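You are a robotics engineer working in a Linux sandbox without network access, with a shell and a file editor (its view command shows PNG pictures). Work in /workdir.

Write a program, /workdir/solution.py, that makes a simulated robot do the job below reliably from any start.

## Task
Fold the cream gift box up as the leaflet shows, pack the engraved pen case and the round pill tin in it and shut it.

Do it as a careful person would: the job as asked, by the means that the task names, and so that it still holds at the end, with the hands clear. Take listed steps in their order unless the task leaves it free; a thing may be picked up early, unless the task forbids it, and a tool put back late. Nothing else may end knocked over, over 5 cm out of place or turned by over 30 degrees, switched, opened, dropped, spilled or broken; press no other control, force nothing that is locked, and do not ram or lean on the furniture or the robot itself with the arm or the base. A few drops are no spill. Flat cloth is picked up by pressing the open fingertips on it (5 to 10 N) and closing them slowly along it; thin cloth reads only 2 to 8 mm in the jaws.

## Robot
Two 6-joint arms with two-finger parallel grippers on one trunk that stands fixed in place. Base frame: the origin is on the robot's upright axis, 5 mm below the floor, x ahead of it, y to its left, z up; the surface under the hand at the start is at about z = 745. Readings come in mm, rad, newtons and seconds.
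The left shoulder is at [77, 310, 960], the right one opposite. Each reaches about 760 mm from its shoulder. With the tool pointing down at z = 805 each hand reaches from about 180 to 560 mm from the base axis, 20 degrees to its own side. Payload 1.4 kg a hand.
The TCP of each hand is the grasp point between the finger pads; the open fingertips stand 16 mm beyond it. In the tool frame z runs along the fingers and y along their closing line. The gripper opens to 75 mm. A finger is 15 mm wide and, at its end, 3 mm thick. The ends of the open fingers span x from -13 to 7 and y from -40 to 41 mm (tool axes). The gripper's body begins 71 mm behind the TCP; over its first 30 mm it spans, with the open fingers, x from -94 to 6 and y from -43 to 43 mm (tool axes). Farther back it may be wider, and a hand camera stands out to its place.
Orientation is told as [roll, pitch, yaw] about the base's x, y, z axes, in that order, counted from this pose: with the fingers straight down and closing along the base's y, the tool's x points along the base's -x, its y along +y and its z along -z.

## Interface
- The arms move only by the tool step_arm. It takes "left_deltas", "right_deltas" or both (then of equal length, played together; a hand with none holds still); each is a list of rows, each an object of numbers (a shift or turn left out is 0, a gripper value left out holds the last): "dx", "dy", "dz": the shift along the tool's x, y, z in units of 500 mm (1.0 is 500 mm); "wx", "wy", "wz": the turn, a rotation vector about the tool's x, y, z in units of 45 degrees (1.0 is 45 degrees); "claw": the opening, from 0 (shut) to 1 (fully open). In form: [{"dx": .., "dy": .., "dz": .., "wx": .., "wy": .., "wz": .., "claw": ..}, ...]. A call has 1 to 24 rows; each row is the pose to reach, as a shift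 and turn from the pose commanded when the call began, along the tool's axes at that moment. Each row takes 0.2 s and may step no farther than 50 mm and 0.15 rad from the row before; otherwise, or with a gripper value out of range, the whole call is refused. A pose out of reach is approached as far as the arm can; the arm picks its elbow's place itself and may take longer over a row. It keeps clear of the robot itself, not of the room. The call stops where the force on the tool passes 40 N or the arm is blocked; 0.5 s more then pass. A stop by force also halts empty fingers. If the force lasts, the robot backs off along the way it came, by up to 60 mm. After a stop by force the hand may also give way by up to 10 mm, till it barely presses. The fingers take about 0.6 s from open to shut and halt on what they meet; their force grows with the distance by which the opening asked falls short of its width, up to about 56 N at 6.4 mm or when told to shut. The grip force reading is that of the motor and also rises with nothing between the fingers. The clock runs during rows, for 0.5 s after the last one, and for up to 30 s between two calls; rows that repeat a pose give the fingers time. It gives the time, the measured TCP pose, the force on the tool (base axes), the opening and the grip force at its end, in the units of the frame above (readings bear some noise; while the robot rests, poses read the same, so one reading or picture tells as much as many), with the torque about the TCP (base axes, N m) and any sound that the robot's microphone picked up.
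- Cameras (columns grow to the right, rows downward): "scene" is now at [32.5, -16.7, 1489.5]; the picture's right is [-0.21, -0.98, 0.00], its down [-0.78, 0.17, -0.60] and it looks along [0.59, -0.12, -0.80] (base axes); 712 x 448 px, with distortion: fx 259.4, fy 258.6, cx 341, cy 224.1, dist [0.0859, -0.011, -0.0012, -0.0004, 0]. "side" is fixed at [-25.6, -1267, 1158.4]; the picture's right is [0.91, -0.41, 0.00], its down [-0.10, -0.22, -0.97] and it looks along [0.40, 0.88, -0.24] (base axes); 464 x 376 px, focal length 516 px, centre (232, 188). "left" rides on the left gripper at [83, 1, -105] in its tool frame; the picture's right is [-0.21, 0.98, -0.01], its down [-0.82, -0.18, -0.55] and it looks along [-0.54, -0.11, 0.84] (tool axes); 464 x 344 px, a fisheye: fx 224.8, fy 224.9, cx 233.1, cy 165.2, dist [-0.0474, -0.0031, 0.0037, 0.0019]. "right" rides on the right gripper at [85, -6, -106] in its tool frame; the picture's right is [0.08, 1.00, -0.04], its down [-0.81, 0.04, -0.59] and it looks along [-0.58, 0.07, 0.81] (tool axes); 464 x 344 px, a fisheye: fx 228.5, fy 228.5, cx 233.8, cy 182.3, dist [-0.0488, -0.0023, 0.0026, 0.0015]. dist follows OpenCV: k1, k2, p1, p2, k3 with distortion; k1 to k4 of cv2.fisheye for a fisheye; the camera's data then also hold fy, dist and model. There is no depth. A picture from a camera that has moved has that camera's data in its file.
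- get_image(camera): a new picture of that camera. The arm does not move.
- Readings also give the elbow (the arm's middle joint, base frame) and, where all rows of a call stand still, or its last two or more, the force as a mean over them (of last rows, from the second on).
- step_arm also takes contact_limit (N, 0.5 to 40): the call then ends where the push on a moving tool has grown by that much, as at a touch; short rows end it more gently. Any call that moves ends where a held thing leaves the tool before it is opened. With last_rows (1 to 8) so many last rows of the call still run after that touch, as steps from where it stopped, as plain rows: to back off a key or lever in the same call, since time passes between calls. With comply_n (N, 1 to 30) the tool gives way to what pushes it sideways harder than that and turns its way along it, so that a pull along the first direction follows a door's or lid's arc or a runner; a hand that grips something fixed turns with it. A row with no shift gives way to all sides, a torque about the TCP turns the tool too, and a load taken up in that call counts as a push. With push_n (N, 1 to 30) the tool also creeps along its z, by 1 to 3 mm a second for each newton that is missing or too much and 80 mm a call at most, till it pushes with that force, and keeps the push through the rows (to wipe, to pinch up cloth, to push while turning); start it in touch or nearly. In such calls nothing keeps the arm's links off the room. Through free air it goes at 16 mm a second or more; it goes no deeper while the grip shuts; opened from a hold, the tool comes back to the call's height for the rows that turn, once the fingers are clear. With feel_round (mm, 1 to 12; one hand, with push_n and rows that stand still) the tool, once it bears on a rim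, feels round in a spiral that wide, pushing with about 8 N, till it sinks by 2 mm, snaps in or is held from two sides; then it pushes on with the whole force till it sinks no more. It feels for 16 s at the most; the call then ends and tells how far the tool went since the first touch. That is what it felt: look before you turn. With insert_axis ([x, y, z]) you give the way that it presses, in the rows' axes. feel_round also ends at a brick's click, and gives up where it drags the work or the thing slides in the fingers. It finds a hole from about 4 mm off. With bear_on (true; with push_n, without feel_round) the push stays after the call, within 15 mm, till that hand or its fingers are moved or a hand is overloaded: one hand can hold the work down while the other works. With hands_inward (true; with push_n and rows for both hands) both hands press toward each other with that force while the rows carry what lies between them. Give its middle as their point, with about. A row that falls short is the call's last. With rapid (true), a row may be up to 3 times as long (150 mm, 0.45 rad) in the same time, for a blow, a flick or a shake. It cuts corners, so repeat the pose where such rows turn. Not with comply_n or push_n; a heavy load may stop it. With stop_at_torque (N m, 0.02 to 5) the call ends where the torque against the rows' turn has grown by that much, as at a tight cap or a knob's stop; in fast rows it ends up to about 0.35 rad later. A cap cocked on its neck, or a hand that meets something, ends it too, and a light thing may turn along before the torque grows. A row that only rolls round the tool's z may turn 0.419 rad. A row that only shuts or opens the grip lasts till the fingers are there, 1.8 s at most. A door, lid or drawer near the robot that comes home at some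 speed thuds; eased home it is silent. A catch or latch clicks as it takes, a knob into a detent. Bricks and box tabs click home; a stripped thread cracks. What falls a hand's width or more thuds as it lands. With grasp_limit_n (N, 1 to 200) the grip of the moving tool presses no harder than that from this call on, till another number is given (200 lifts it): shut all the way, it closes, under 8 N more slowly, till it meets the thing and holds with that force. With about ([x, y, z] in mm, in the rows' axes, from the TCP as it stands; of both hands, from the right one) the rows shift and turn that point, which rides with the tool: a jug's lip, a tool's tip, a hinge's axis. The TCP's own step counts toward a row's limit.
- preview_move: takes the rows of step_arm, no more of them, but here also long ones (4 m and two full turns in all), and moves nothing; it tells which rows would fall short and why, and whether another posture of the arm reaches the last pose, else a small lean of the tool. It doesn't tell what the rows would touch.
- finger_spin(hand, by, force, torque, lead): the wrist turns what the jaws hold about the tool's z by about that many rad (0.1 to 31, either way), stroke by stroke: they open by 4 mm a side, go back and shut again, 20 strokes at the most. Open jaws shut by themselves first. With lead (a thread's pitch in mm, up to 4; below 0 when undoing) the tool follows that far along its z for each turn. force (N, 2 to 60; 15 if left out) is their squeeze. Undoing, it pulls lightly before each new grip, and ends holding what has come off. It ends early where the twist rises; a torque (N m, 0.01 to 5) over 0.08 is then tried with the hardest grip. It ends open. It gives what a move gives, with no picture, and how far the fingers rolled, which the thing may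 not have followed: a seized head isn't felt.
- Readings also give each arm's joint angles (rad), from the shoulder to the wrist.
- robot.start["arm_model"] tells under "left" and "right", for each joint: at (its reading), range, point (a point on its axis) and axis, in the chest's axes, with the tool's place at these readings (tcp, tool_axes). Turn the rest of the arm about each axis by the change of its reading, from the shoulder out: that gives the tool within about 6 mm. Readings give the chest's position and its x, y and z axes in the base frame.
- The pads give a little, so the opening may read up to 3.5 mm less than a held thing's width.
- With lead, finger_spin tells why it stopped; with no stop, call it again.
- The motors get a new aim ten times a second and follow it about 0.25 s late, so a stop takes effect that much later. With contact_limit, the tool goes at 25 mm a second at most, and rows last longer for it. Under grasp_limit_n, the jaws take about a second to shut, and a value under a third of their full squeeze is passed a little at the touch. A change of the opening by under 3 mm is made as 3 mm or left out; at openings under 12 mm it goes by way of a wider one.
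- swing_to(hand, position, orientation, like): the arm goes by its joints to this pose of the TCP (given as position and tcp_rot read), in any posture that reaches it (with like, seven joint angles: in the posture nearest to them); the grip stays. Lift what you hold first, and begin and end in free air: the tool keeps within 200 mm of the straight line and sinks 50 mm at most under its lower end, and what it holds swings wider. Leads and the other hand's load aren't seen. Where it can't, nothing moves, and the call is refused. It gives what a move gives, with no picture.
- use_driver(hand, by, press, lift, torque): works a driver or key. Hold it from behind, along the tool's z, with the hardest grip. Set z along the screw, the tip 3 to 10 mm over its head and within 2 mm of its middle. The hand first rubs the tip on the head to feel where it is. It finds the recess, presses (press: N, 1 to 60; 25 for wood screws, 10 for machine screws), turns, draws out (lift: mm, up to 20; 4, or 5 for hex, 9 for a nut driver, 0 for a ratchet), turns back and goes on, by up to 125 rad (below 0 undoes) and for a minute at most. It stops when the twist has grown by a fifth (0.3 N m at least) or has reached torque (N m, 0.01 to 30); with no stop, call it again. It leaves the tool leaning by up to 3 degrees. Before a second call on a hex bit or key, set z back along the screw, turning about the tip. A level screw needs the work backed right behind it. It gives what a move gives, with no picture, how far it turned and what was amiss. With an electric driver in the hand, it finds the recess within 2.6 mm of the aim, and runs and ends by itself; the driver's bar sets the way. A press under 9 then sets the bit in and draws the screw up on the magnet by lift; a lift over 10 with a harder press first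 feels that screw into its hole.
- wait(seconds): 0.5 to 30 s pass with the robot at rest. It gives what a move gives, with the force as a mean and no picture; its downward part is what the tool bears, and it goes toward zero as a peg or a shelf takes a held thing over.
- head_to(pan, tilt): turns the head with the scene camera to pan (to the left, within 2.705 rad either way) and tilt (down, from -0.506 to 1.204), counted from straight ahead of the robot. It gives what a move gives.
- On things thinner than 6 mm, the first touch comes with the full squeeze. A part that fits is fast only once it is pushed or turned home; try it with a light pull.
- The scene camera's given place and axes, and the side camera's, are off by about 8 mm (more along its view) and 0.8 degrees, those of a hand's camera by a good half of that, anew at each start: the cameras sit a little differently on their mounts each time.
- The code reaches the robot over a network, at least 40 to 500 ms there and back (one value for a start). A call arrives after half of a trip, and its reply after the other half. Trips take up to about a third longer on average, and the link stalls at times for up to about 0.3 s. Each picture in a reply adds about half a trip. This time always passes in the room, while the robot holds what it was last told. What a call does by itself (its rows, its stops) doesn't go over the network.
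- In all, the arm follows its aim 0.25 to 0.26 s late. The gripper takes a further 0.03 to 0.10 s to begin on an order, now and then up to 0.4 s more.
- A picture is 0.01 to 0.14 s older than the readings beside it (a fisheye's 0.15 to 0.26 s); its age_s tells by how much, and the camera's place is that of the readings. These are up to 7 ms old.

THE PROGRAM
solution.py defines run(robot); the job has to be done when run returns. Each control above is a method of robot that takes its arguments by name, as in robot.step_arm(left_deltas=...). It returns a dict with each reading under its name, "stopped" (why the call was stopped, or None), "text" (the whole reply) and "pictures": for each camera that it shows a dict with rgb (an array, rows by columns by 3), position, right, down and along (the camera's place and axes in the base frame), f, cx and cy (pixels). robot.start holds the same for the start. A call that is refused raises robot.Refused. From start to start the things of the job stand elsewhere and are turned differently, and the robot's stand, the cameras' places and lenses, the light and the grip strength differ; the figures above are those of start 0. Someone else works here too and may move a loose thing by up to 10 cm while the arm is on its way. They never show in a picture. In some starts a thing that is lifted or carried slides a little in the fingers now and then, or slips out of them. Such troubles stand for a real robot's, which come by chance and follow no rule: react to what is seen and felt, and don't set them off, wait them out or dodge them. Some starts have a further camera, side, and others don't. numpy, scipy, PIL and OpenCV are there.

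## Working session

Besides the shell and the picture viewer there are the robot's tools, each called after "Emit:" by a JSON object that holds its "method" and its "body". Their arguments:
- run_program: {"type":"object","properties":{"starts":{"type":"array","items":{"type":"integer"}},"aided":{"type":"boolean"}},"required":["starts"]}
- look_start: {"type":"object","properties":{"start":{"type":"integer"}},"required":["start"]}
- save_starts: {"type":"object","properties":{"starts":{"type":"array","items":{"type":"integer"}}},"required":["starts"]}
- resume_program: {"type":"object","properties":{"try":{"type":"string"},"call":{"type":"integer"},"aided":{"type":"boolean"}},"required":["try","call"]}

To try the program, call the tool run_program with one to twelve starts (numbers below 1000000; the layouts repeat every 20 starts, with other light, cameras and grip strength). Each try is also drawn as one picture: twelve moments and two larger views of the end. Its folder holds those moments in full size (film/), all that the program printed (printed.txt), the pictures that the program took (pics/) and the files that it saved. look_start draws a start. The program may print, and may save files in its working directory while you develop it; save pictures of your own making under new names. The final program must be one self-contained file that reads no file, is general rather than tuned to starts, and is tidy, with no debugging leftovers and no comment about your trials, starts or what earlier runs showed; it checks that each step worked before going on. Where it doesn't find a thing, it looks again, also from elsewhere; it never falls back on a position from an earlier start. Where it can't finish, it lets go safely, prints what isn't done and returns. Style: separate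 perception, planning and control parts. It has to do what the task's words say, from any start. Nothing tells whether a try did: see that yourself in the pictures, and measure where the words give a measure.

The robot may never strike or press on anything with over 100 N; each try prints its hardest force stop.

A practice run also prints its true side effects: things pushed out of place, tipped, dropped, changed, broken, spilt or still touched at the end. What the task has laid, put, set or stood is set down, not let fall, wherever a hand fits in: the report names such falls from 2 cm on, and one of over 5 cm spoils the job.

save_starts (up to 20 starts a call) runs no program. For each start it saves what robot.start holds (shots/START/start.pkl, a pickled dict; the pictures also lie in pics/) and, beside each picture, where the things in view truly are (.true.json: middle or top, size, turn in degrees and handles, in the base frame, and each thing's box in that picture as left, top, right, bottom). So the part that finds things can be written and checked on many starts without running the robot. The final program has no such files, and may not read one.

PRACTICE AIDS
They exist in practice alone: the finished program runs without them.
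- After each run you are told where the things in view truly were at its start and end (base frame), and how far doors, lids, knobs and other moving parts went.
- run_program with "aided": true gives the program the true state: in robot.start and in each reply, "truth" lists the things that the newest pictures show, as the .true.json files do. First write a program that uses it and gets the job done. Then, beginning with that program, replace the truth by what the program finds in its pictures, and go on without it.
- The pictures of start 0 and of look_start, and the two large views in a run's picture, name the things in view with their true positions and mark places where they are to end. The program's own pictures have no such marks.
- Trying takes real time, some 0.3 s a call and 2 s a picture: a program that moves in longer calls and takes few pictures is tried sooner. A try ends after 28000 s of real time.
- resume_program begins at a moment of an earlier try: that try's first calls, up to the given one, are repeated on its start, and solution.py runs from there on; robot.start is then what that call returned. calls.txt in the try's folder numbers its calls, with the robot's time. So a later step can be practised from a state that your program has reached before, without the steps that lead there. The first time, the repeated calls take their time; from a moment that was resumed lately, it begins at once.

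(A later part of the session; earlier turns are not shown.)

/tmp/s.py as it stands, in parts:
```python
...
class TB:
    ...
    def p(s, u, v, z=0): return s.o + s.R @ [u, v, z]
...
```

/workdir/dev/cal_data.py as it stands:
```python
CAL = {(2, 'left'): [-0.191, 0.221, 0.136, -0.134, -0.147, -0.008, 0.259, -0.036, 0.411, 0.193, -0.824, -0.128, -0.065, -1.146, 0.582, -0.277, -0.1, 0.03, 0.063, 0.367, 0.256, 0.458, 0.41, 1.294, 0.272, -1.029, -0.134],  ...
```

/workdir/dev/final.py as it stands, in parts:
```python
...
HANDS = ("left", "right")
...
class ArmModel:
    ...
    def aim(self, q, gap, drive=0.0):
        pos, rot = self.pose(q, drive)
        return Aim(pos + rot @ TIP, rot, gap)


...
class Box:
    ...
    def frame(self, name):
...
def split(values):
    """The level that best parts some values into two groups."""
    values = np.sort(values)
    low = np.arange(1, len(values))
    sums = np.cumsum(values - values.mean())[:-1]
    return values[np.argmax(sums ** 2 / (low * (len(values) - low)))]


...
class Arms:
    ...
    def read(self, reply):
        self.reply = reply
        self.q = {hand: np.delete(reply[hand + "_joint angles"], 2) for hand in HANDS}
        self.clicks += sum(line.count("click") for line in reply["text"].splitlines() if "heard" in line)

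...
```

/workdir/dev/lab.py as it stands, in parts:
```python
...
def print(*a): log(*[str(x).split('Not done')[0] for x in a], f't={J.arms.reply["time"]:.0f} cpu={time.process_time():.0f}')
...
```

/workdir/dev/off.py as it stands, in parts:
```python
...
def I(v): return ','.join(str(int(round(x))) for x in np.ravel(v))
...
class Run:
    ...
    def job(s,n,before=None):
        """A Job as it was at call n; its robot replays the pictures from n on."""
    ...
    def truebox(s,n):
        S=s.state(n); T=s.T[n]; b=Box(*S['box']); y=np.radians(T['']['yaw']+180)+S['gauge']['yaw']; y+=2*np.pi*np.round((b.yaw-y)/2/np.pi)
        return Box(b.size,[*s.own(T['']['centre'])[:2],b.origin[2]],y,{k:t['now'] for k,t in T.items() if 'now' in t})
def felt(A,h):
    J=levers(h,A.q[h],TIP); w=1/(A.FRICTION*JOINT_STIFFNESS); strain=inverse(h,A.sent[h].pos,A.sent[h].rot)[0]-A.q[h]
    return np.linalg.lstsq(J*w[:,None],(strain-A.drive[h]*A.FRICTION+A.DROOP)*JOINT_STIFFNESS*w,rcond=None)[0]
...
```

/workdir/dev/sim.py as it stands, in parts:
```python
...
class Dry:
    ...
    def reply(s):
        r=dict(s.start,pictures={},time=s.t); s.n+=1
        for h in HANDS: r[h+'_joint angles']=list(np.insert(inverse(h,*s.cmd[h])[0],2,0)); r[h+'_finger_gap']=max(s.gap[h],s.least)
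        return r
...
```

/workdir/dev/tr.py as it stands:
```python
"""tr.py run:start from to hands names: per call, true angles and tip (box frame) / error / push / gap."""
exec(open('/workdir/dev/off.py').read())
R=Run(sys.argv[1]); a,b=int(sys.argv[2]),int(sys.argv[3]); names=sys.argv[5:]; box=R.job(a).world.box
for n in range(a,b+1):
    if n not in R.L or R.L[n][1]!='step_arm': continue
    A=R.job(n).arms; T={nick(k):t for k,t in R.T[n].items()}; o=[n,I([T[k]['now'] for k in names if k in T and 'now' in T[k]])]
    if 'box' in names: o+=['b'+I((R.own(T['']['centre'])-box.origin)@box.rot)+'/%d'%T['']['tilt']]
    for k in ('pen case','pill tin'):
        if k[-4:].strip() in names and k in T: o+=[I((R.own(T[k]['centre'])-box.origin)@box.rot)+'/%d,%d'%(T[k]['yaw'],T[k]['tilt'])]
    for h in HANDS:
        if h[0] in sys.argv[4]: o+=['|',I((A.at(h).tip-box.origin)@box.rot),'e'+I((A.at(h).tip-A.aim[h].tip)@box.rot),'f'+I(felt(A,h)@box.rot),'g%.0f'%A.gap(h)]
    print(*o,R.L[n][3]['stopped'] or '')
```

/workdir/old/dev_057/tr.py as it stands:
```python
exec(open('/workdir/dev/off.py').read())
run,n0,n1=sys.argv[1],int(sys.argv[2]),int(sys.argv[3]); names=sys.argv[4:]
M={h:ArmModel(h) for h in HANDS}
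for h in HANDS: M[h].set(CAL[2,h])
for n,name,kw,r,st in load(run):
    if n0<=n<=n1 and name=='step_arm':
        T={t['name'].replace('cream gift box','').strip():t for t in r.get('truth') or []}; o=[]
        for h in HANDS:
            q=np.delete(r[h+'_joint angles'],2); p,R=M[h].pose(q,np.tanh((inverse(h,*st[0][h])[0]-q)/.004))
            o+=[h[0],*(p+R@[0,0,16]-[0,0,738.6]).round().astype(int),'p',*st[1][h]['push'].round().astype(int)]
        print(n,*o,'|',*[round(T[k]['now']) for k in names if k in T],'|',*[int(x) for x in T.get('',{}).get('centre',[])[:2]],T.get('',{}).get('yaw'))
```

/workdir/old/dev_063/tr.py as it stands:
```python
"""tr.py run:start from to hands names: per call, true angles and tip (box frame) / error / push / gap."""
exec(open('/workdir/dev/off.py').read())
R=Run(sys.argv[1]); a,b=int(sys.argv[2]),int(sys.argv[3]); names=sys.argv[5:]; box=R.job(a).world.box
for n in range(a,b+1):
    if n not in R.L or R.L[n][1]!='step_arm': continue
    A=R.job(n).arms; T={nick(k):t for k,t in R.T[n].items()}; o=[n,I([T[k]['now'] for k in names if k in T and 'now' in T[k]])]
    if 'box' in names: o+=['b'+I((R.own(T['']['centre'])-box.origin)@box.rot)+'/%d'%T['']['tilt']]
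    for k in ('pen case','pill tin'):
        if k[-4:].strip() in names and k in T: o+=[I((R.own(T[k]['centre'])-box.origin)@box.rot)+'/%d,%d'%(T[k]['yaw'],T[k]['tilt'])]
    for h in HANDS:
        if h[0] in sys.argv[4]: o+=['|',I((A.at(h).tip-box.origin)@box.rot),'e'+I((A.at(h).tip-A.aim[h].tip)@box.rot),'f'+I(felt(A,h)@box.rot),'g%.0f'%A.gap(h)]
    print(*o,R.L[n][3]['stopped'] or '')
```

```bash
cd /workdir/dev && sed -n 1,239p shape.py | grep -v '^$' | sed -n 40,150p
```

```text
    def __init__(self, parent, hinge, out, outline):
        self.parent = parent
        self.hinge = np.array([*hinge, 0.0])
        self.axes = np.column_stack([[*out, 0], np.cross(EZ, [*out, 0]), EZ]).astype(float)
        outline = (np.array(outline, float) - hinge) @ self.axes[:2, :2]
        middle = outline - outline.mean(0)
        self.outline = outline[np.argsort(np.arctan2(middle[:, 1], middle[:, 0]))]
        self.length = self.outline[:, 0].max()
        normals, offsets = borders(self.outline)
        self.planes = np.vstack([np.resize(np.column_stack([normals, 0 * offsets, offsets]), (5, 4)), [0, 0, 1, 0]])
def cut_panels(width, depth, height):
    """The blank's panels, with x across the box and y toward its front wall."""
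    a, b, h = width / 2, depth / 2, height
    lid, flap, rim, wing = -b - h, -b - h - depth + 10, b + h + STRIP, a - 4.3
    ear, ear_end, tall = b - 3.3, b - 3 + 0.313 * width, a + h - 1.5
    def both(*points):
        return [(s * x, y) for x, y in points for s in (1, -1)]
    panels = {"base": Panel(None, (0, 0), (1, 0), both((a, b), (a, -b))),
              "front": Panel("base", (0, b), (0, 1), both((a, b), (a, b + h))),
              "top": Panel("front", (0, b + h), (0, 1), both((a - 3, b + h), (a - 3, rim))),
              "inner": Panel("top", (0, rim), (0, 1), both((a - 3, rim), (a - 5, rim + h - 0.4))),
              "back": Panel("base", (0, -b), (0, -1), both((a - 2, -b), (a - 2, lid))),
              "lid": Panel("back", (0, lid), (0, -1), both((wing, lid), (wing, flap))),
              "flap": Panel("lid", (0, flap), (0, -1), both((a - 10, flap), (a - 21.5, flap - h + 9)))}
    for s, mark in ((1, "+"), (-1, "-")):
        for name, parent, hinge, out, outline in (
                ("side", "base", (a, 0), (1, 0), [(a, ear), (a + h, ear), (a + h, -ear), (a, -ear)]),
                ("front ear", "side" + mark, (a + h / 2, ear), (0, 1),
                 [(a + 3, ear), (a + 3, ear_end), (tall - 10, ear_end), (tall, ear_end - 20), (tall, ear)]),
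                ("back ear", "side" + mark, (a + h / 2, -ear), (0, -1),
                 [(a + 3, -ear), (a + 3, lid - 2), (tall - 10, lid - 2), (tall, lid + 19), (tall, -ear)]),
                ("wing", "lid", (wing, (lid + flap) / 2), (1, 0),
                 [(wing, lid - 3), (wing + 19, lid - 15), (wing + h - 8.5, lid - 47), (wing + h - 8.5, flap + 23),
                  (wing, flap + 7.5)])):
            panels[name + mark] = Panel(parent, *(np.multiply(p, (s, 1)) for p in (hinge, out, outline)))
    return panels
class Box:
    """The blank: its size, where its base lies, and each crease's angle in degrees."""
    def __init__(self, size, origin, yaw, angles=None, panels=None):
        self.size, self.origin, self.yaw = np.array(size, float), np.array(origin, float), yaw
        self.rot = turn(EZ, yaw)
        self.panels = panels or cut_panels(*size)
        self.angles = {**dict.fromkeys(self.panels, 0.0), **(angles or {})}
        tipped, arm = self.rot @ turn(EX, -np.radians(self.angles["base"])), EY * self.size[1] / 2
        self.frames = {"base": (self.origin + EZ * CARD / 2 + (tipped - self.rot) @ arm, tipped)}
    def folded(self, angles):
        return Box(self.size, self.origin, self.yaw, {**self.angles, **angles}, self.panels)
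    def toward(self, end, share):
        angles = {name: a + (end.angles[name] - a) * share for name, a in self.angles.items()}
        return Box(self.size, self.origin + (end.origin - self.origin) * share,
                   self.yaw + (end.yaw - self.yaw) * share, angles, self.panels)
    def placed(self, origin, yaw):
        return Box(self.size, origin, yaw, self.angles, self.panels)
    def frame(self, name):
        if name not in self.frames:
            panel = self.panels[name]
            parent = self.panels[panel.parent]
            origin, rot = self.frame(panel.parent)
            flat = rot @ parent.axes.T
            self.frames[name] = (origin + flat @ (panel.hinge - parent.hinge),
                                 flat @ panel.axes @ turn(EY, -np.radians(self.angles[name])))
        return self.frames[name]
    def point(self, name, local):
        origin, rot = self.frame(name)
        return origin + np.asarray(local, float) @ rot.T
    def corners(self, name):
        outline = self.panels[name].outline
        return self.point(name, np.column_stack([outline, np.zeros(len(outline))]))
    def overhanging(self, eye):
        """The panels whose face toward the eye is upright or looks down, and so takes on the table's colour."""
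        frames = {name: self.frame(name) for name in self.panels}
        return [name for name, (origin, axes) in frames.items() if axes[2, 2] * np.sign((eye - origin) @ axes[:, 2]) < 0.35]
    def slabs(self, names=None):
        return [np.vstack([self.corners(name) + self.frame(name)[1][:, 2] * side for side in (CARD / 2, -CARD / 2)])
                for name in (self.panels if names is None else names)]
    def slope(self, name):
        """How far a panel has turned from flat, together with the panels that it hangs on."""
        return self.angles[name] + (self.slope(self.panels[name].parent) if name != "base" else 0)
    def lift(self, name):
        """How high a panel's free edge is off the table."""
        return self.point(name, [self.panels[name].length, 0, -CARD / 2])[2] - self.origin[2]
    def flat_axes(self, name):
        return self.rot @ self.panels[name].axes
    @cached_property
    def lying(self):
        return [name for name in self.panels if self.corners(name)[:, 2].max() < self.origin[2] + 7]
    @cached_property
    def planes(self):
        normals = [panel.planes[:, :3] @ self.frame(name)[1].T for name, panel in self.panels.items()]
        offsets = [panel.planes[:, 3] + n @ self.frame(name)[0] for n, (name, panel) in zip(normals, self.panels.items())]
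        return np.stack(normals, 1), np.stack(offsets, 1)[..., None]
    @cached_property
    def balls(self):
        corners = [self.corners(name) for name in self.panels]
        return np.vstack([beads(a, b, int(np.linalg.norm(b - a) / 30) + 2, 2)[1:]
                          for c in corners for a, b in zip(c, np.roll(c, 1, 0))])
    def heights(self, points):
        """How far points lie beyond the five edges and the face of each panel."""
        normals, offsets = self.planes
        return normals @ points.T - offsets
    def distances(self, points):
        heights = self.heights(points)
        return np.hypot(np.maximum(heights[:5].max(0), 0), heights[5]) - CARD / 2
    def hit(self, eye, points):
        """At what share of the way from the eye to each point the card is first met."""
        start = self.heights(eye[None])
        ways = self.heights(points.reshape(-1, 3)) - start + 1e-9
        shares = (np.array([CARD / 2, -CARD / 2])[:, None, None] - start[5]) / ways[5]
        inside = (start[:5] + shares[:, None] * ways[:5]).max(1) < 0
        return np.where(inside & (shares > 0), shares, np.inf).min((0, 1)).reshape(points.shape[:-1])
class Thing:
```

```bash
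cd /workdir/dev && cat > cu.py <<'E'
exec(open('/workdir/dev/off.py').read())
import re
for name in sys.argv[1:]:
    R=Run(name); txt=open(R.dir+'/out.txt').read().split('\n')
    i=[k for k,l in enumerate(txt) if l.startswith('curl_inner')]
    if not i: continue
    a=int(txt[i[0]-1].split('#')[-1]); b=int(txt[i[0]].split('#')[-1]); box=R.job(a+3).world.box
    print('--',name,I(box.size),'FAIL' if "roll over" in txt[i[0]] else '', 'sides',I([R.T[a][k]['now'] for k in('side+','side-','front ear+','front ear-','front','top','inner')]),'true size',R.T[a][''].get('size'))
    c=0
    for n in range(a,b):
        if n not in R.L or R.L[n][1]!='step_arm': continue
        T=R.T[n]
        if T['front']['now']<80: continue
        c+=1
        if c>7: break
        A=R.job(n).arms; h=max(HANDS,key=lambda h:(A.at(h).tip-box.origin)@box.rot[:,1] if A.at(h).tip[2]<box.origin[2]+100 else -999)
        at=A.at(h); tb=R.truebox(n)
        f=sorted([at.tip+s*at.rot[:,1]*at.gap/2 for s in(1,-1)],key=lambda p:p@box.rot[:,1])
        o,ax=tb.frame('inner'); o2,ax2=tb.frame('front')
        print(n,I([T[k]['now'] for k in('front','top','inner','front ear+','front ear-','side+','side-')]),'in',I(((f[0]-o)@ax)[[0,2]]),'out',I(((f[1]-o2)@ax2)[[0,2]]-[box.size[2],0]),'lean',I(np.degrees(np.arcsin(-at.rot[:,2]@box.rot[:,1]))),'f',I((felt(A,h)@box.rot)[1:]),'g',I([at.gap,A.aim[h].gap,A.reply[h+'_grip_force']]))
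E
python cu.py 070:10 070:4 070:0 070:1 070:6 070:8
```

```text
-- 070:10 186,191,50 FAIL sides 80,85,89,89,37,60,8 true size [185.0, 190.0, 3.0]
390 86,64,12,99,91,81,85 in 37,1 out -10,0 lean 30 f -2,0 g 48,49,1
391 91,70,22,108,98,86,86 in 37,2 out -3,-1 lean 2 f -2,-5 g 44,44,0
392 91,71,23,107,98,87,86 in 39,2 out -4,1 lean 1 f -3,-7 g 44,43,0
393 91,72,22,107,98,87,86 in 40,2 out -3,1 lean 1 f -4,-10 g 44,43,0
394 91,73,21,106,98,87,87 in 38,2 out -4,2 lean 1 f -4,-12 g 42,43,4
395 91,75,19,106,99,88,87 in 38,2 out -4,1 lean 1 f -4,-14 g 43,43,3
396 91,76,18,105,99,88,87 in 38,2 out -4,1 lean 1 f -5,-15 g 43,43,1
-- 070:4 208,185,53 FAIL sides 82,82,90,89,40,50,7 true size [207.0, 185.0, 3.0]
413 84,62,12,90,91,82,82 in 37,-4 out -9,-4 lean 35 f -2,-1 g 51,52,0
414 91,60,13,101,101,83,83 in 37,-3 out -9,-4 lean 28 f -2,-2 g 51,52,0
415 91,62,26,101,101,85,85 in 39,-3 out -1,-3 lean 8 f -2,-7 g 48,48,4
416 91,64,28,101,101,85,85 in 40,-2 out 1,-1 lean 2 f -3,-8 g 48,47,0
417 91,66,28,100,100,86,86 in 41,-2 out 0,-1 lean 1 f -4,-10 g 48,47,0
418 91,68,25,100,100,86,86 in 41,-2 out 1,-1 lean 1 f -4,-11 g 48,47,0
419 91,68,25,100,100,86,86 in 41,-2 out 0,-1 lean 1 f -4,-13 g 48,47,0
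-- 070:0 205,191,55 FAIL sides 82,84,85,90,37,62,7 true size [204.0, 190.0, 3.0]
475 83,64,10,93,90,81,84 in 42,1 out -10,-1 lean 33 f -3,0 g 53,54,1
476 91,65,13,105,98,83,85 in 43,1 out -9,-1 lean 21 f -3,-3 g 53,52,0
477 91,70,22,106,98,86,86 in 43,3 out -4,-1 lean 1 f -3,-7 g 50,49,0
478 91,73,20,106,98,87,87 in 42,3 out -5,0 lean 1 f -4,-9 g 47,48,3
479 91,74,19,106,98,87,87 in 42,3 out -5,1 lean 1 f -4,-11 g 47,48,3
480 91,75,18,106,98,88,87 in 42,4 out -6,1 lean 1 f -4,-12 g 47,48,3
481 91,76,17,106,98,88,87 in 42,4 out -6,1 lean 1 f -5,-14 g 47,48,3
-- 070:1 213,175,52  sides 82,85,90,89,40,47,7 true size [212.0, 175.0, 3.0]
398 83,59,14,90,89,82,85 in 38,-3 out -9,-4 lean 36 f -2,-1 g 52,51,1
399 91,58,13,100,96,83,85 in 38,-2 out -8,-4 lean 28 f -3,-2 g 52,51,0
400 91,69,22,102,98,86,86 in 38,0 out -6,-4 lean 8 f -2,-4 g 48,47,0
401 91,69,32,101,97,88,87 in 39,0 out -6,-2 lean 0 f -3,-7 g 46,45,2
402 91,71,31,101,97,88,87 in 39,0 out -7,-1 lean 1 f -5,-9 g 46,45,3
403 91,73,33,100,97,89,88 in 39,0 out -10,-2 lean 1 f -4,-9 g 46,44,1
404 91,91,29,93,93,90,90 in 40,-1 out -20,-1 lean 0 f -4,-7 g 42,43,2
-- 070:6 180,160,49  sides 82,85,89,89,36,60,14 true size [179.0, 158.0, 3.0]
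405 85,62,20,94,89,82,85 in 38,-1 out -11,-1 lean 29 f -3,-1 g 48,48,1
406 91,67,26,103,97,86,86 in 37,-1 out -9,-1 lean 12 f -3,-4 g 45,45,0
407 91,67,39,102,96,88,86 in 37,0 out -9,0 lean 1 f -3,-6 g 42,42,1
408 91,82,33,94,94,88,88 in 39,-2 out -15,0 lean 1 f -3,-5 g 42,41,1
409 91,94,36,93,93,90,90 in 38,-1 out -24,-1 lean 0 f -3,-5 g 37,38,3
410 90,98,43,92,92,90,90 in 38,-1 out -30,-1 lean 0 f -4,-8 g 32,31,2
411 90,98,51,91,91,90,90 in 40,-2 out -34,-1 lean 0 f -4,-7 g 30,29,2
-- 070:8 208,180,49  sides 81,86,90,90,38,53,12 true size [207.0, 180.0, 3.0]
458 83,59,18,92,90,81,86 in 37,0 out -10,-2 lean 34 f -3,-1 g 48,48,1
459 91,64,21,103,95,84,86 in 35,2 out -11,-1 lean 19 f -2,-1 g 45,45,1
460 91,75,30,102,96,90,88 in 36,2 out -10,-2 lean 0 f -2,-5 g 42,41,0
461 91,86,28,96,94,90,89 in 35,2 out -17,-2 lean 0 f -3,-5 g 39,39,1
462 91,95,31,93,93,90,90 in 35,2 out -24,-2 lean 1 f -3,-6 g 36,35,2
463 91,98,42,92,92,90,90 in 32,1 out -26,-3 lean 0 f -3,-8 g 29,30,6
464 89,97,54,90,90,90,90 in 38,1 out -34,-3 lean 0 f -4,-5 g 27,28,3
```

```bash
cd /workdir/dev && grep -n "^def \|^class \|    def " see.py && sed -n '/^class Eyes/,$p' see.py
```

```text
3:def sample(image, pixels):
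9:def grid(*axes):
13:def split(values):
21:def lit_colour(colours):
25:class Picture(Camera):
28:    def __init__(self, pic):
34:    def colours(self, points):
38:    def guess_palette(self, height):
46:    def sort(self, table, card):
57:class HandPicture(Picture):
60:    def __init__(self, pic, model, q, drive):
67:    def locate(self):
73:class Rim:
76:    def __init__(self, box, spacing=6.0):
93:    def points(self, box):
96:    def on(self, box):
101:    def seen(self, box, camera):
117:class Edges:
120:    def __init__(self, rim, box, picture, reach):
146:    def misses(self, points):
151:def fit(misses, start, noise, rounds=4):
165:class TopView:
170:    def __init__(self, picture, height):
178:    def keep(self, mask):
182:    def hide(self, balls):
190:    def cells(self, points):
195:    def drawn(self, solids):
202:    def hull(self, mask):
206:    def search(self, votes, solids, ring, coarse=1):
219:def disc(radius):
223:def largest(mask, radius):
229:def search_box(view, box, turns):
236:def least(name):
241:def likeness(view, rim, box):
250:def search_folds(box, loose, score):
258:def fit_box(picture, rim, box, loose):
262:    def shape(x):
276:def unlike(rgb, colour, darkest, brightest):
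282:def misfit(view, box):
291:class Table:
294:    def __init__(self, view, box):
305:    def beyond_near_edge(view, top, blank):
314:    def stand(view, board):
327:def usual_colour(view, where):
336:def search_thing(view, floor, thing, near):
356:def centre_on_rim(view, tin):
367:def calibrate(box, scene, views):
376:    def apply(x):
386:    def misses(x):
398:class Eyes:
401:    def __init__(self, robot, arms, world):
405:    def shot(self, camera):
408:    def through(self, hand):
412:    def overview(self, hand=None):
422:    def box_view(self, hand=None):
428:    def find_blank(self):
445:    def learn_colours(self, views):
457:    def learn(self, views):
465:    def adopt(self, box):
469:    def box_moved(self):
472:    def track(self, expected, mishaps=(), side_views=()):
485:        def score(box):
498:    def find_thing(self, name, hand=None, near=None):
class Eyes:
    """Takes pictures and keeps the world up to date from them."""

    def __init__(self, robot, arms, world):
        self.robot, self.arms, self.world = robot, arms, world
        self.height, self.first, self.rim, self.palettes = 745.0, None, None, {}

    def shot(self, camera):
        return self.robot.get_image(camera=camera)["pictures"][camera]

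    def through(self, hand):
        self.arms.pause()
        return HandPicture(self.shot(hand), self.arms.models[hand], self.arms.q[hand], self.arms.pull(hand))

    def overview(self, hand=None):
        picture = (self.through(hand) if hand else Picture(self.shot("scene"))).sort(*self.palettes[hand or "scene"])
        if not hand:
            picture.pos, picture.rot, picture.bloom = self.first.pos, self.first.rot, self.first.bloom
        view = TopView(picture, self.height)
        view.keep(self.world.table.bare)
        for hand in HANDS:
            view.hide(self.arms.balls(hand))
        return view

    def box_view(self, hand=None):
        view = self.overview(hand)
        for thing in self.world.things.values():
            view.hide(thing.balls)
        return view

    def find_blank(self):
        for pan, nod in ((0, 1.1), (0.25, 1.0), (-0.25, 1.0)):
            self.robot.head_to(pan=pan, tilt=nod)
            self.robot.wait(seconds=1)
            shot = self.shot("scene")
            palette = self.palettes["scene"] = Picture(shot).guess_palette(self.height)
            view, finds = TopView(Picture(shot).sort(*palette), self.height), []
            for yaw in (0, np.pi):
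                box = search_box(view, Box((195, 175, 51), (420, 0, self.height), yaw), range(-88, 90, 4))[0]
                picture = Picture(shot).sort(*palette)
                finds.append((*calibrate(box, picture, []), picture))
            box, share, self.first = max(finds, key=lambda find: find[1][0])
            if share[0] > 0.5:
                self.adopt(box)
                return True
        return False

    def learn_colours(self, views):
        """Finds how the table and the card look to the hands' cameras, at places that the head camera shows."""
        above = TopView(self.first, self.height)
        blank = above.drawn(self.world.box.slabs())
        bare = self.world.table.bare & (above.vote < -0.5) & (cv2.dilate(blank, disc(50)) > cv2.dilate(blank, disc(12)))
        for hand in HANDS:
            table, card = (np.vstack([view.colours(above.points[where][::23]) for view in views if view.model.hand == hand] + [usual])
                           for where, usual in zip((bare, cv2.erode(blank, disc(12)) > 0), self.palettes["scene"]))
            self.palettes[hand] = np.median(table, 0), lit_colour(card)
        for view in views:
            view.sort(*self.palettes[view.model.hand])

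    def learn(self, views):
        self.learn_colours(views)
        box, shares = calibrate(self.world.box, self.first, views)
        hands = np.array([view.model.hand for view in views])
        if all(np.median(shares[1:][hands == hand]) > 0.45 for hand in HANDS):
            self.adopt(box)
            self.world.doubt = 0.0

    def adopt(self, box):
        self.height, self.rim = box.origin[2], Rim(box)
        self.world.box, self.world.table = box, Table(TopView(self.first, self.height), box)

    def box_moved(self):
        return misfit(self.box_view(), self.world.box)[0] > 9

    def track(self, expected, mishaps=(), side_views=()):
        """Finds the box again: it may be as a move was to leave it, as it was before, or otherwise."""
        before, view, finds = self.world.box, self.box_view(), []
        guesses = {expected, before, *map(expected.folded, mishaps)}
        creases = [name for name in before.panels if name != "base"]
        changed = {name: 12.0 for name in creases if any(guess.angles[name] != before.angles[name] for guess in guesses)}
        loose = {name: changed.get(name, 1.5) for name in creases}
        if 12 < before.slope("lid") < 45:
            guesses |= {guess.folded({"base": -guess.angles["back"]}) for guess in guesses
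                        if not guess.angles["base"] and guess.slope("lid") < 45}
        foreseen = np.array([[guess.angles[name] for name in creases] for guess in guesses])
        unplanned = np.array([guess is not expected for guess in guesses])

        def score(box):
            misses = (foreseen - [box.angles[name] for name in creases]) / list(loose.values())
            surprise = (np.minimum(misses ** 2, 6).sum(1) + unplanned).min()
            return sum(likeness(each, self.rim, box) for each in (view, *side_views)) - 12 * surprise

        for turns, searched in ((range(-10, 11, 2), changed), (range(-60, 61, 3), loose)):
            for guess in guesses:
                box = search_folds(fit_box(view.picture, self.rim, search_box(view, guess, turns)[0], {}), searched, score)
                finds.append(fit_box(view.picture, self.rim, box, {n: s for n, s in loose.items() if n in changed or box.angles[n]}))
            self.world.box = max(finds, key=score)
            if misfit(view, self.world.box).sum() < 7:
                return

    def find_thing(self, name, hand=None, near=None):
        """Looks for a thing from the head or from a hand, everywhere or near a guess."""
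        view, box = self.overview(hand), self.world.box
        for thing in (thing for known, thing in self.world.things.items() if known != name):
            view.hide(thing.balls)
        base, *rest = box.slabs()
        view.keep((cv2.dilate(view.drawn(rest), disc(2)) == 0) & (np.abs(view.points[..., :2]) < (790, 620)).all(-1))
        thing, score = search_thing(view, view.drawn([base]) > 0, THINGS[name].placed((near.centre if near else box.origin), 0), near)
        found = score > (0.27 if near else 0.4)
        inside = (np.abs((thing.centre - box.origin) @ box.rot)[:2] < box.size[:2] / 2).all()
        if inside and thing.round:
            thing = centre_on_rim(view, thing)
        sight = unit(thing.centre - view.picture.pos)
        if hand and near and sight[2] > -0.8:
            vague = unit(sight * [1, 1, 0])
            thing = thing.placed(thing.centre + vague * (vague @ (near.centre - thing.centre)), thing.yaw)
        if found:
            self.world.things[name] = thing.placed([*thing.centre[:2], self.height + CARD * inside], thing.yaw)
        return found
```

```bash
cd /workdir/dev && sed -n 229,290p see.py && cat lab.py | head -92 && python tr.py 070:4 452 481 l front top inner box && python tr.py 070:10 421 440 l front top inner box
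```

```text
def search_box(view, box, turns):
    """The best place for a box of a known shape, and how well it fits there (1 at most)."""
    tries = [box.placed(box.origin, box.yaw + np.radians(angle)) for angle in turns]
    (score, shift), box = max(((view.search(view.vote, b.slabs(), 20, 2), b) for b in tries), key=lambda t: t[0][0])
    return box.placed(box.origin + shift, box.yaw), score


def least(name):
    """The smallest angle that a crease can have: only the ears are free to bend backward."""
    return -48 if "ear" in name else 0


def likeness(view, rim, box):
    """How well a shape covers the card in a picture, and has its cut edges where card turns dark."""
    picture, (_, ridge, _, _, across) = view.picture, rim.seen(box, view.picture)
    points = rim.points(box)[ridge]
    edge, behind = (sample(picture.smooth, picture.project(np.vstack([p, box.origin]))).sum(-1) + 1
                    for p in (points, points + 7 * across[ridge]))
    return view.vote[view.drawn(box.slabs()) > 0].sum() + 60 * (np.clip(1 - edge / behind, 0, 0.3) - 0.07).sum()


def search_folds(box, loose, score):
    """Tries each crease at all its angles, the loosest first and in the finest steps."""
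    for name in sorted(loose, key=loose.get, reverse=True) * 2:
        angles = np.r_[box.angles[name], np.arange(least(name), 115, 4 if loose[name] > 5 else 8)]
        box = max((box.folded({name: angle}) for angle in angles), key=score)
    return box


def fit_box(picture, rim, box, loose):
    """Brings the box's edges onto the picture's."""
    spread = np.r_[15, 15, 0.08, list(loose.values())]

    def shape(x):
        x = x * spread
        angles = {name: max(box.angles[name] + change, least(name) - 3) for name, change in zip(loose, x[3:])}
        if box.angles["base"] and "back" in angles:
            angles["base"] = -angles["back"]
        return box.placed(box.origin + [x[0], x[1], 0], box.yaw + x[2]).folded(angles)

    x = np.zeros(len(spread))
    for reach in (4, 3, 2, 1.5):
        edges = Edges(rim, shape(x), picture, reach)
        x = fit(lambda x, edges=edges: edges.misses(rim.points(shape(x))), x, reach / 2, 2)
    return shape(x)


def unlike(rgb, colour, darkest, brightest):
    """How far pixels are from all shades of a colour."""
    shade = np.clip((rgb * colour).sum(-1) / (colour ** 2).sum(-1), darkest, brightest)[..., None] * colour
    return np.linalg.norm(rgb - shade, axis=-1) / np.linalg.norm(shade, axis=-1)


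def misfit(view, box):
    """The area in square cm where the table shows in place of card, and that where card shows beside the box."""
    mask, shaded = view.drawn(box.slabs()), view.drawn(box.slabs(box.overhanging(view.picture.pos)))
    border = cv2.erode(mask - shaded, disc(1)) > cv2.erode(mask, disc(9))
    missing = border & (view.vote < -0.9) & (view.rgb.sum(-1) > 0.6 * view.picture.table.sum())
    extra = (cv2.dilate(mask, disc(15)) > cv2.dilate(mask, disc(2))) & (view.vote > 0.8)
    return np.array([missing.sum(), extra.sum()]) * view.STEP ** 2 / 100




import pickle, time, builtins, traceback, zlib
np.set_printoptions(precision=1, suppress=True, linewidth=200)
SHORT = {'lid flap':'flap','right front ear':'front ear-','left front ear':'front ear+','right back ear':'back ear-','left back ear':'back ear+','left lid wing':'wing+','right lid wing':'wing-','lid':'lid','inner wall':'inner','wall top':'top','front wall':'front','back wall':'back','left side':'side+','right side':'side-','engraved pen case':'pen case','round pill tin':'pill tin'}
def nick(k): return k.replace('ront ear', 'e').replace('ack ear', 'e').replace('side', 's').replace('wing', 'w')
def log(*a, end='\n'):
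    with open('out.txt', 'a') as f: builtins.print(*a, file=f, end=end)
class Rec:
    def __init__(s, robot):
        s.r = robot; s.start = START; s.Refused = robot.Refused; s.n = globals().get('RESUME_N', -1) + 1; s.T = {}; s.f = open('log.pkl', 'wb'); s.state = lambda: None; s.peak = {}
        s.note('start', {}, dict(START, truth=globals().get('RESUME_T', START.get('truth'))))
    def note(s, name, kw, r):
        for t in r.get('truth') or []:
            k = t['name'].replace('cream gift box', '').strip(); k = SHORT.get(k, k); s.T[k] = dict(t, n=s.n)
            if 'now' in t: s.peak[k] = max(s.peak.get(k, 0), t['now'])
        for l in r.get('text', '').split('\n'):
            if 'heard' in l: log(f'({l.strip()[:30]} #{s.n})', end=' ')
        pickle.dump((s.n, name, kw, r, s.state()), s.f); s.f.flush()
    def __getattr__(s, name):
        def f(**kw):
            r = getattr(s.r, name)(**kw); s.n += 1; s.note(name, kw, r); return r
        return f
def label(step): return (step.func.__name__[3:7] + ':' + nick(step.args[0])) if hasattr(step, 'func') else step.__name__[3:]
def wrap(cls, name, after=None, before=None):
    f = getattr(cls, name)
    def g(*a, **k):
        if before: before(*a, **k)
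        r = f(*a, **k)
        if after: after(r, *a, **k)
        return r
    setattr(cls, name, g)
def snapshot(e=None):
    w, A, E = J.world, J.arms, J.eyes; b = w.box
    S = dict(box=(b.size, b.origin, b.yaw, b.angles), table=vars(w.table), things={k: (t.size, t.centre, t.yaw) for k, t in w.things.items()}, scores={h: A.models[h].scores for h in HANDS},
             cam=(E.first.pos, E.first.rot, E.first.bloom), pal=E.palettes, sent={h: vars(a) for h, a in A.sent.items()}, aim={h: vars(a) for h, a in A.aim.items()}, drive=A.drive, gauge=G, stage=STAGE[0], clicks=A.clicks, expected=e and (e.size, e.origin, e.yaw, e.angles))
    with open('states.pkl', 'ab') as f: pickle.dump((R.n, S), f)
def restore():
    S = pickle.loads(zlib.decompress(RESUME)); w, A, E = J.world, J.arms, J.eyes
    w.box = Box(*S['box']); w.table = Table.__new__(Table); vars(w.table).update(S['table']); w.things = {k: Thing(*t) for k, t in S['things'].items()}; w.doubt = 0
    for h in HANDS: A.models[h].set(S['scores'][h]); A.sent[h] = Aim(**S['sent'][h]); A.aim[h] = Aim(**S['aim'][h])
    A.drive, A.clicks = S['drive'], S['clicks']; G.update(S['gauge']); E.palettes = S['pal']; E.first = World(); E.first.pos, E.first.rot, E.first.bloom = S['cam']; E.height, E.rim = w.box.origin[2], Rim(w.box)
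    STAGE[0] = S['stage']
    for k in list(J.stages)[:max(S['stage'], 1)]: del J.stages[k]
G = {'seen': {}}; STAGE = [0]
def own(c): return turn(EZ, G['yaw']) @ (np.array(c) - G['true']) + G['mine']
def tracked(r, E, expected, *more):
    b, T = J.world.box, R.T; o = []
    for k, a in b.angles.items():
        t = T.get(k, {}).get('now', a); old = G['seen'].get(k, (0, 0))
        if abs(t - old[0]) > 3 or abs(a - old[1]) > 4 or abs(expected.angles[k] - old[1]) > 8:
            o.append(f"{nick(k)}={t:.0f}" + (f"^{R.peak[k]:.0f}" if R.peak.get(k, -99) > t + 8 else '') + (f"~{a:.0f}" if abs(a - t) > 3 else '')); G['seen'][k] = t, a
    if '' in T and np.linalg.norm((b.origin - own(T['']['centre']))[:2]) > 2.5: o.append(f"poserr{(b.origin - own(T['']['centre']))[:2]}")
    if np.linalg.norm(b.origin - expected.origin) > 8 or abs(b.yaw - expected.yaw) > .05: o.append('at %.0f,%.0f,%.0f' % (*b.origin[:2], np.degrees(b.yaw)))
    m = misfit(G.pop('view'), b)
    if m.sum() > 5: o.append(f'misfit{m}')
    R.peak.clear(); log('->', *o, f'#{R.n}'); snapshot(expected)
def adopted(r, E, b):
    T = R.T.get('')
    if T: G.update(true=np.array(T['centre']), mine=b.origin, yaw=(b.yaw - np.radians(T['yaw'])) % (2 * np.pi) - np.pi)
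def found(r, E, name, hand=None, near=None):
    t, T = J.world.things.get(name), R.T.get(name)
    e = (t.centre - own(T['centre']))[:2].round() if t and T else t and t.centre[:2].round()
    log(f"see {name[-4:].strip()}{'/' + hand[0] if hand else ''}", e if r else 'NO', end=' ')
def stopped(s, *a): Exception.__init__(s, *a); log(f'STOP#{R.n}({str(a[0])[:45]})', end=' ')
Stopped.__init__ = stopped
wrap(Eyes, 'track', tracked); wrap(Eyes, 'adopt', adopted); wrap(Eyes, 'find_thing', found)
wrap(Eyes, 'box_view', lambda r, E, *a: G.update(view=r))
wrap(Eyes, 'box_moved', lambda r, E: (lambda m: m > 5 and log(f'MOVED? {m:.0f}', end=' '))(misfit(G.pop('view'), J.world.box)[0]))
_cal = calibrate
def calibrate(box, scene, views):
    b, sh = _cal(box, scene, views)
    log(*(('cal', b.size, b.origin, round(np.degrees(b.yaw)), ''.join(str(min(int(x * 10), 9)) for x in sh), f'#{R.n}') if views else (f'{sh[0]:.2f}',)), end=' '); return b, sh
wrap(Job, 'survey', lambda r, s: (log(), snapshot()))
wrap(Job, 'arrange', lambda r, s, step, vary=0: log(label(step), r[0].hand[0] + '/'.join(f'{x.margin:.0f}' for x in r), end=' '))
wrap(Planner, 'rearrangement', lambda r, s, step, w: log(f"[{label(step)}>{'none' if r is None else ('drag' if r[1] is to_drag else '') + '%.0f,%.0f,%.0f' % (*r[0].origin[:2], np.degrees(r[0].yaw))}]", end=' '))
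wrap(Planner, 'thing_move', lambda r, s, name, goals, v: log(f'<{name}>%.0f,%.0f>' % tuple(r.goal.centre[:2]), end=' '))
def made(r, job, robot):
    global J; J = job
    R.state = lambda: dict(sent={h: vars(a) for h, a in J.arms.sent.items()}, aim={h: vars(a) for h, a in J.arms.aim.items()}, drive=dict(J.arms.drive))
    for i, (k, f) in enumerate(list(job.stages.items())): job.stages[k] = lambda f=f, i=i: (STAGE.__setitem__(0, i), f())
    if 'RESUME' in globals(): restore(); snapshot()
    if 'tweak' in globals(): tweak(job)
wrap(Job, '__init__', made)
_run = run
def print(*a): log(*[str(x).split('Not done')[0] for x in a], f't={J.arms.reply["time"]:.0f} cpu={time.process_time():.0f}')
def run(robot):
    global START; START = robot.wait(seconds=.5) if 'RESUMES' in globals() else robot.start
    if 'RESUMES' in globals(): globals().update(zip(('RESUME', 'RESUME_T', 'RESUME_N'), min(RESUMES, key=lambda r: np.abs(np.array(r[0]) - np.r_[START['chest position'], START['time'] / 20]).sum())[1:]))
    global R; R = Rec(robot)
    try: _run(R)
    except Exception: log(traceback.format_exc()[-900:])
452 74,35,8 b1,-1,0/0 | -3,86,53 e-3,6,-2 f0,-3,0 g48 
453 78,33,8 b1,-1,0/0 | -2,82,54 e-2,4,-2 f1,-4,-1 g48 
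454 85,29,8 b1,-1,0/0 | -3,75,53 e-3,2,-2 f0,-4,-1 g48 
455 90,24,6 b1,-1,0/0 | -2,71,54 e-2,-1,0 f0,-5,0 g48 
456 90,39,8 b1,-1,0/0 | -4,72,33 e-4,1,-10 f-1,-4,-2 g45 
457 87,40,12 b1,-1,0/0 | -4,77,25 e-4,2,2 f1,-4,-7 g40 
458 87,30,23 b1,-1,0/0 | -4,77,24 e-4,-2,9 f2,-4,-11 g39 
459 87,29,23 b1,-1,0/0 | -5,77,24 e-5,-2,9 f2,-4,-12 g39 
460 87,29,23 b1,-1,0/0 | -5,77,24 e-5,-2,9 f2,-4,-12 g39 
461 86,29,23 b1,-1,0/0 | -5,77,24 e-5,-2,9 f2,-4,-12 g39 
462 53,44,16 b2,2,0/0 | -5,121,31 e-5,36,17 f2,-6,-10 g21 stopped in row 6 (left hand): the held thing left the tool; the commanded pose is now the measured one
463 66,29,11 b-1,-6,0/0 | -9,105,34 e-9,17,21 f3,-3,-12 g12 stopped in row 8 (left hand): the held thing left the tool; the commanded pose is now the measured one
464 89,2,2 b0,-7,0/0 | -7,87,36 e-7,-2,22 f3,0,-13 g2 
465 89,2,2 b0,-7,0/0 | -7,87,36 e-7,-2,22 f3,0,-13 g2 
466 89,2,2 b0,-7,0/0 | -7,91,35 e-7,1,21 f3,6,-15 g2 
467 49,40,14 b0,-7,0/0 | -7,116,24 e-7,23,10 f1,4,-11 g19 
468 49,40,14 b0,-7,0/0 | -8,114,24 e-8,21,10 f1,1,-12 g19 
469 56,37,15 b0,-8,0/0 | -2,106,25 e-2,22,12 f2,-3,-8 g21 
470 73,20,11 b-1,-7,0/0 | -3,101,33 e-3,12,20 f3,-2,-12 g10 stopped in row 3 (left hand): the held thing left the tool; the commanded pose is now the measured one
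471 88,1,3 b-2,-10,0/0 | -3,86,35 e-3,-3,22 f3,0,-13 g2 
472 88,1,3 b-2,-10,0/0 | -3,86,35 e-3,-3,22 f3,0,-13 g2 
473 88,1,3 b-2,-10,0/0 | -3,89,35 e-3,-1,22 f3,6,-16 g2 
474 50,39,14 b-2,-10,0/0 | -1,113,24 e-1,19,11 f1,4,-11 g19 
475 59,21,9 b-3,-13,0/0 | -3,103,33 e-3,10,20 f2,1,-16 g18 stopped in row 4 (left hand): the held thing left the tool; the commanded pose is now the measured one
476 52,26,13 b-3,-13,0/0 | 1,102,78 e1,2,-6 f-1,-1,2 g28 
477 37,45,15 b-3,-13,0/0 | 2,120,64 e2,30,6 f0,-5,-6 g2 
478 18,60,20 b-3,-14,0/0 | 0,128,49 e0,38,-9 f-2,-6,-5 g2 
479 59,22,12 b-3,-14,0/0 | 1,107,78 e1,18,-10 f-2,-3,5 g2 
480 20,10,8 b-11,279,188/47 | -71,349,336 e9,-57,-50 f-7,6,24 g2 stopped in row 21 (right hand): the force on the tool passed its limit at 50 N (the readings are from after the stop); the commanded pose is now the measured one
481 21,10,8 b-11,279,187/47 | -71,349,335 e1,-1,-1 f1,0,-3 g2 
421 52,60,12 b-1,0,0/0 | -1,121,89 e-1,1,-2 f0,0,0 g69 
422 44,61,12 b-1,0,0/0 | -1,114,38 e-1,-3,0 f0,0,0 g69 
423 52,60,12 b-1,0,0/0 | 1,98,41 e1,-7,1 f0,0,0 g57 
424 70,50,9 b-1,0,0/0 | 2,93,44 e2,7,-1 f0,-2,0 g41 
425 78,43,8 b-1,0,0/0 | 0,85,45 e0,3,0 f0,-3,-1 g41 
426 88,40,8 b-1,0,0/0 | 0,77,43 e0,1,1 f0,-3,-1 g41 
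427 89,41,7 b-1,0,0/0 | 2,76,34 e2,0,1 f0,-3,-3 g41 
428 58,48,8 b-2,-21,1/0 | 1,85,27 e1,5,4 f0,-4,-5 g36 stopped in row 2 (left hand): the held thing left the tool; the commanded pose is now the measured one
429 60,46,8 b-2,-23,0/0 | 0,82,16 e0,-1,2 f0,-3,-4 g30 
430 60,46,8 b-2,-23,0/0 | 2,87,17 e2,0,3 f0,0,-2 g20 
431 64,32,7 b-2,-24,1/0 | 2,87,23 e2,-5,10 f0,1,-4 g12 stopped in row 3 (left hand): the held thing left the tool; the commanded pose is now the measured one
432 74,18,5 b-2,-24,0/0 | 4,84,24 e4,-9,11 f0,1,-5 g7 
433 74,18,5 b-2,-24,0/0 | 4,84,24 e4,-9,11 f0,1,-5 g7 
434 74,18,5 b-2,-24,0/0 | 3,85,24 e3,-7,10 f0,8,-9 g7 
435 44,46,8 b-2,-24,0/0 | 3,102,17 e3,6,3 f0,6,-9 g20 
436 44,46,8 b-2,-24,0/0 | 3,101,17 e3,5,3 f0,2,-8 g20 
437 53,36,4 b-2,-24,0/0 | -2,93,17 e-2,6,3 f0,-1,-2 g20 
438 67,32,4 b-2,-24,0/0 | -1,87,25 e-1,-5,11 f1,0,-6 g11 stopped in row 3 (left hand): the held thing left the tool; the commanded pose is now the measured one
439 85,6,-2 b-2,-23,0/0 | 0,77,27 e0,-16,13 f1,2,-7 g2 
440 85,6,-1 b-2,-23,0/0 | 0,77,27 e0,-16,13 f1,2,-7 g2 
```

```bash
cd /workdir/dev && python tr.py 070:4 523 529 lr front top inner box && python tr.py 070:4 384 392 l front top inner box && python tr.py 070:1 408 417 l front top inner; python tr.py 070:17 403 408 r front top inner; sed -n 13,48p plan.py
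```

```text
524 30,21,10 b1,-2,1/1 | 39,344,388 e-1,1,2 f1,0,-1 g0 | -1,-117,-1 e-1,-3,-4 f0,0,-16 g0 
525 30,21,10 b1,-2,1/1 | -20,203,83 e0,0,-1 f0,0,0 g28 | -2,-117,-1 e-2,-3,-4 f0,0,-16 g0 
526 45,30,13 b1,-2,0/0 | -19,145,33 e1,5,3 f0,-4,-4 g28 | -2,-117,-1 e-2,-3,-4 f0,0,-16 g0 
527 45,30,13 b1,-2,0/0 | -18,145,33 e2,5,4 f0,-4,-4 g28 | -2,-117,-1 e-2,-3,-4 f0,0,-16 g0 
528 30,28,13 b1,-2,0/0 | -18,145,33 e2,5,3 f-1,-4,-4 g0 | -1,-117,-1 e-1,-3,-4 f0,0,-16 g0 
529 30,27,13 b1,-2,0/0 | -19,146,33 e-1,1,0 f0,0,0 g0 | -2,-118,-1 e-2,-3,-4 f0,0,-16 g0 
385 45,0,8 b2,-1,0/0 | -79,405,389 e-1,-1,3 f0,0,-1 g24 
386 45,0,8 b2,-1,0/0 | -20,187,100 e0,0,-2 f0,0,0 g28 
387 45,0,8 b2,-1,0/0 | -19,133,39 e1,0,0 f0,0,-1 g28 
388 45,0,8 b2,-1,0/0 | -20,133,39 e0,0,0 f0,0,-1 g28 
389 43,3,5 b2,-1,0/0 | -21,133,37 e-1,0,-2 f0,0,0 g2 
390 48,30,4 b2,-1,0/0 | -19,132,40 e1,-5,7 f0,3,-8 g2 
391 38,88,13 b2,-1,0/0 | -19,135,36 e1,-5,11 f1,3,-7 g3 
392 37,89,12 b2,-1,0/0 | -19,135,36 e1,-5,11 f1,3,-7 g2 
408 90,89,73 | 1,80,15 e1,1,1 f0,0,-1 g21 
409 90,71,101 | 1,84,15 e1,0,2 f0,0,-1 g13 
410 90,71,109 | 1,85,15 e1,1,2 f0,0,-2 g8 
411 90,71,109 | 1,85,15 e1,1,2 f0,0,-2 g8 
412 90,71,109 | -1,89,15 e-1,4,1 f0,6,-5 g8 
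413 90,79,101 | -2,94,10 e-2,5,-3 f-1,7,-4 g19 
414 90,79,101 | -2,93,10 e-2,4,-3 f-1,3,-4 g19 
415 90,80,99 | -4,81,9 e-4,2,-5 f0,0,3 g19 
416 90,80,99 | -1,93,82 e-1,-2,-2 f0,1,1 g29 
417 90,80,99 | 69,371,349 e8,-9,-15 f-2,0,3 g29 
403 89,84,81 | -1,76,16 e-1,-3,2 f0,1,-1 g19 
404 89,80,88 | -2,78,16 e-2,-3,3 f0,1,-1 g17 
405 90,78,90 | -2,78,16 e-2,-3,3 f0,1,-1 g16 
406 90,70,110 | -2,84,18 e-2,3,4 f1,6,-5 g9 
407 90,81,100 | -2,89,12 e-2,4,-1 f0,6,-4 g18 
408 90,82,97 | -2,96,83 e-2,5,-1 f0,-1,1 g30 
class Stroke:
    """A way for one hand: key aims with the box's shape at each, and what its fingers may touch."""

    def __init__(self, hand, keys, touch=(), cost=0.0, **details):
        self.hand, self.keys, self.touch, self.cost = hand, keys, touch, cost
        self.aims = [aim for aim, _ in keys]
        self.margin, self.balls, self.footprint = -np.inf, None, None
        vars(self).update(details)


def drags(shapes, spots):
    """The ends of the finger pads press on a spot (panel, x, y, cost) and take it along."""
    for hand, (name, x, y, cost), spin, lean in product(HANDS, spots, range(-135, 136, 45), (0, 15, -15, 30, -30)):
        def key(shape, push=0.0, name=name, spot=(x, y, CARD / 2), rot=tilt(EZ, spin) @ tilt(EY, lean) @ TOOL_DOWN):
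            return Aim(shape.point(name, spot) + EZ * 7 * abs(rot[2, 0]), rot, 14, -push * EZ)

        first, last = ((key(shape).moved(50 * EZ), shape) for shape in (shapes[0], shapes[-1]))
        yield Stroke(hand, [first, *((key(shape, 10), shape) for shape in shapes), last], shapes[0].lying,
                     cost + abs(lean) / 5, key=key, shapes=shapes)


def holds(shapes, spots, force, first=None):
    """Shut fingers press on a spot (panel, x, y, cost) and go with it; first is the shape before they do."""
    first = first or shapes[0]
    lying = set.intersection(*(set(shape.lying) for shape in shapes))
    for hand, (name, x, y, cost), lean, swing in product(HANDS, spots, (20, 30, 42), (0, 30, 60, -30)):
        side = 1 if hand == "left" else -1
        rot = tilt(EZ, side * swing) @ tilt(EX, -side * lean) @ TOOL_DOWN

        def key(shape, push=0.0, name=name, spot=(x, y, 0), rot=rot):
            return Aim(shape.point(name, spot) + EZ * CARD / 2, rot, 0, -push * EZ)

        away = 30 * (EZ - rot[:, 2])
        keys = [(key(first).moved(away), first)] + [(key(shape, force), shape) for shape in shapes]
        yield Stroke(hand, keys, lying | {name}, cost + (lean > 40) * force / 2, key=key, first=first, shapes=shapes)
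```

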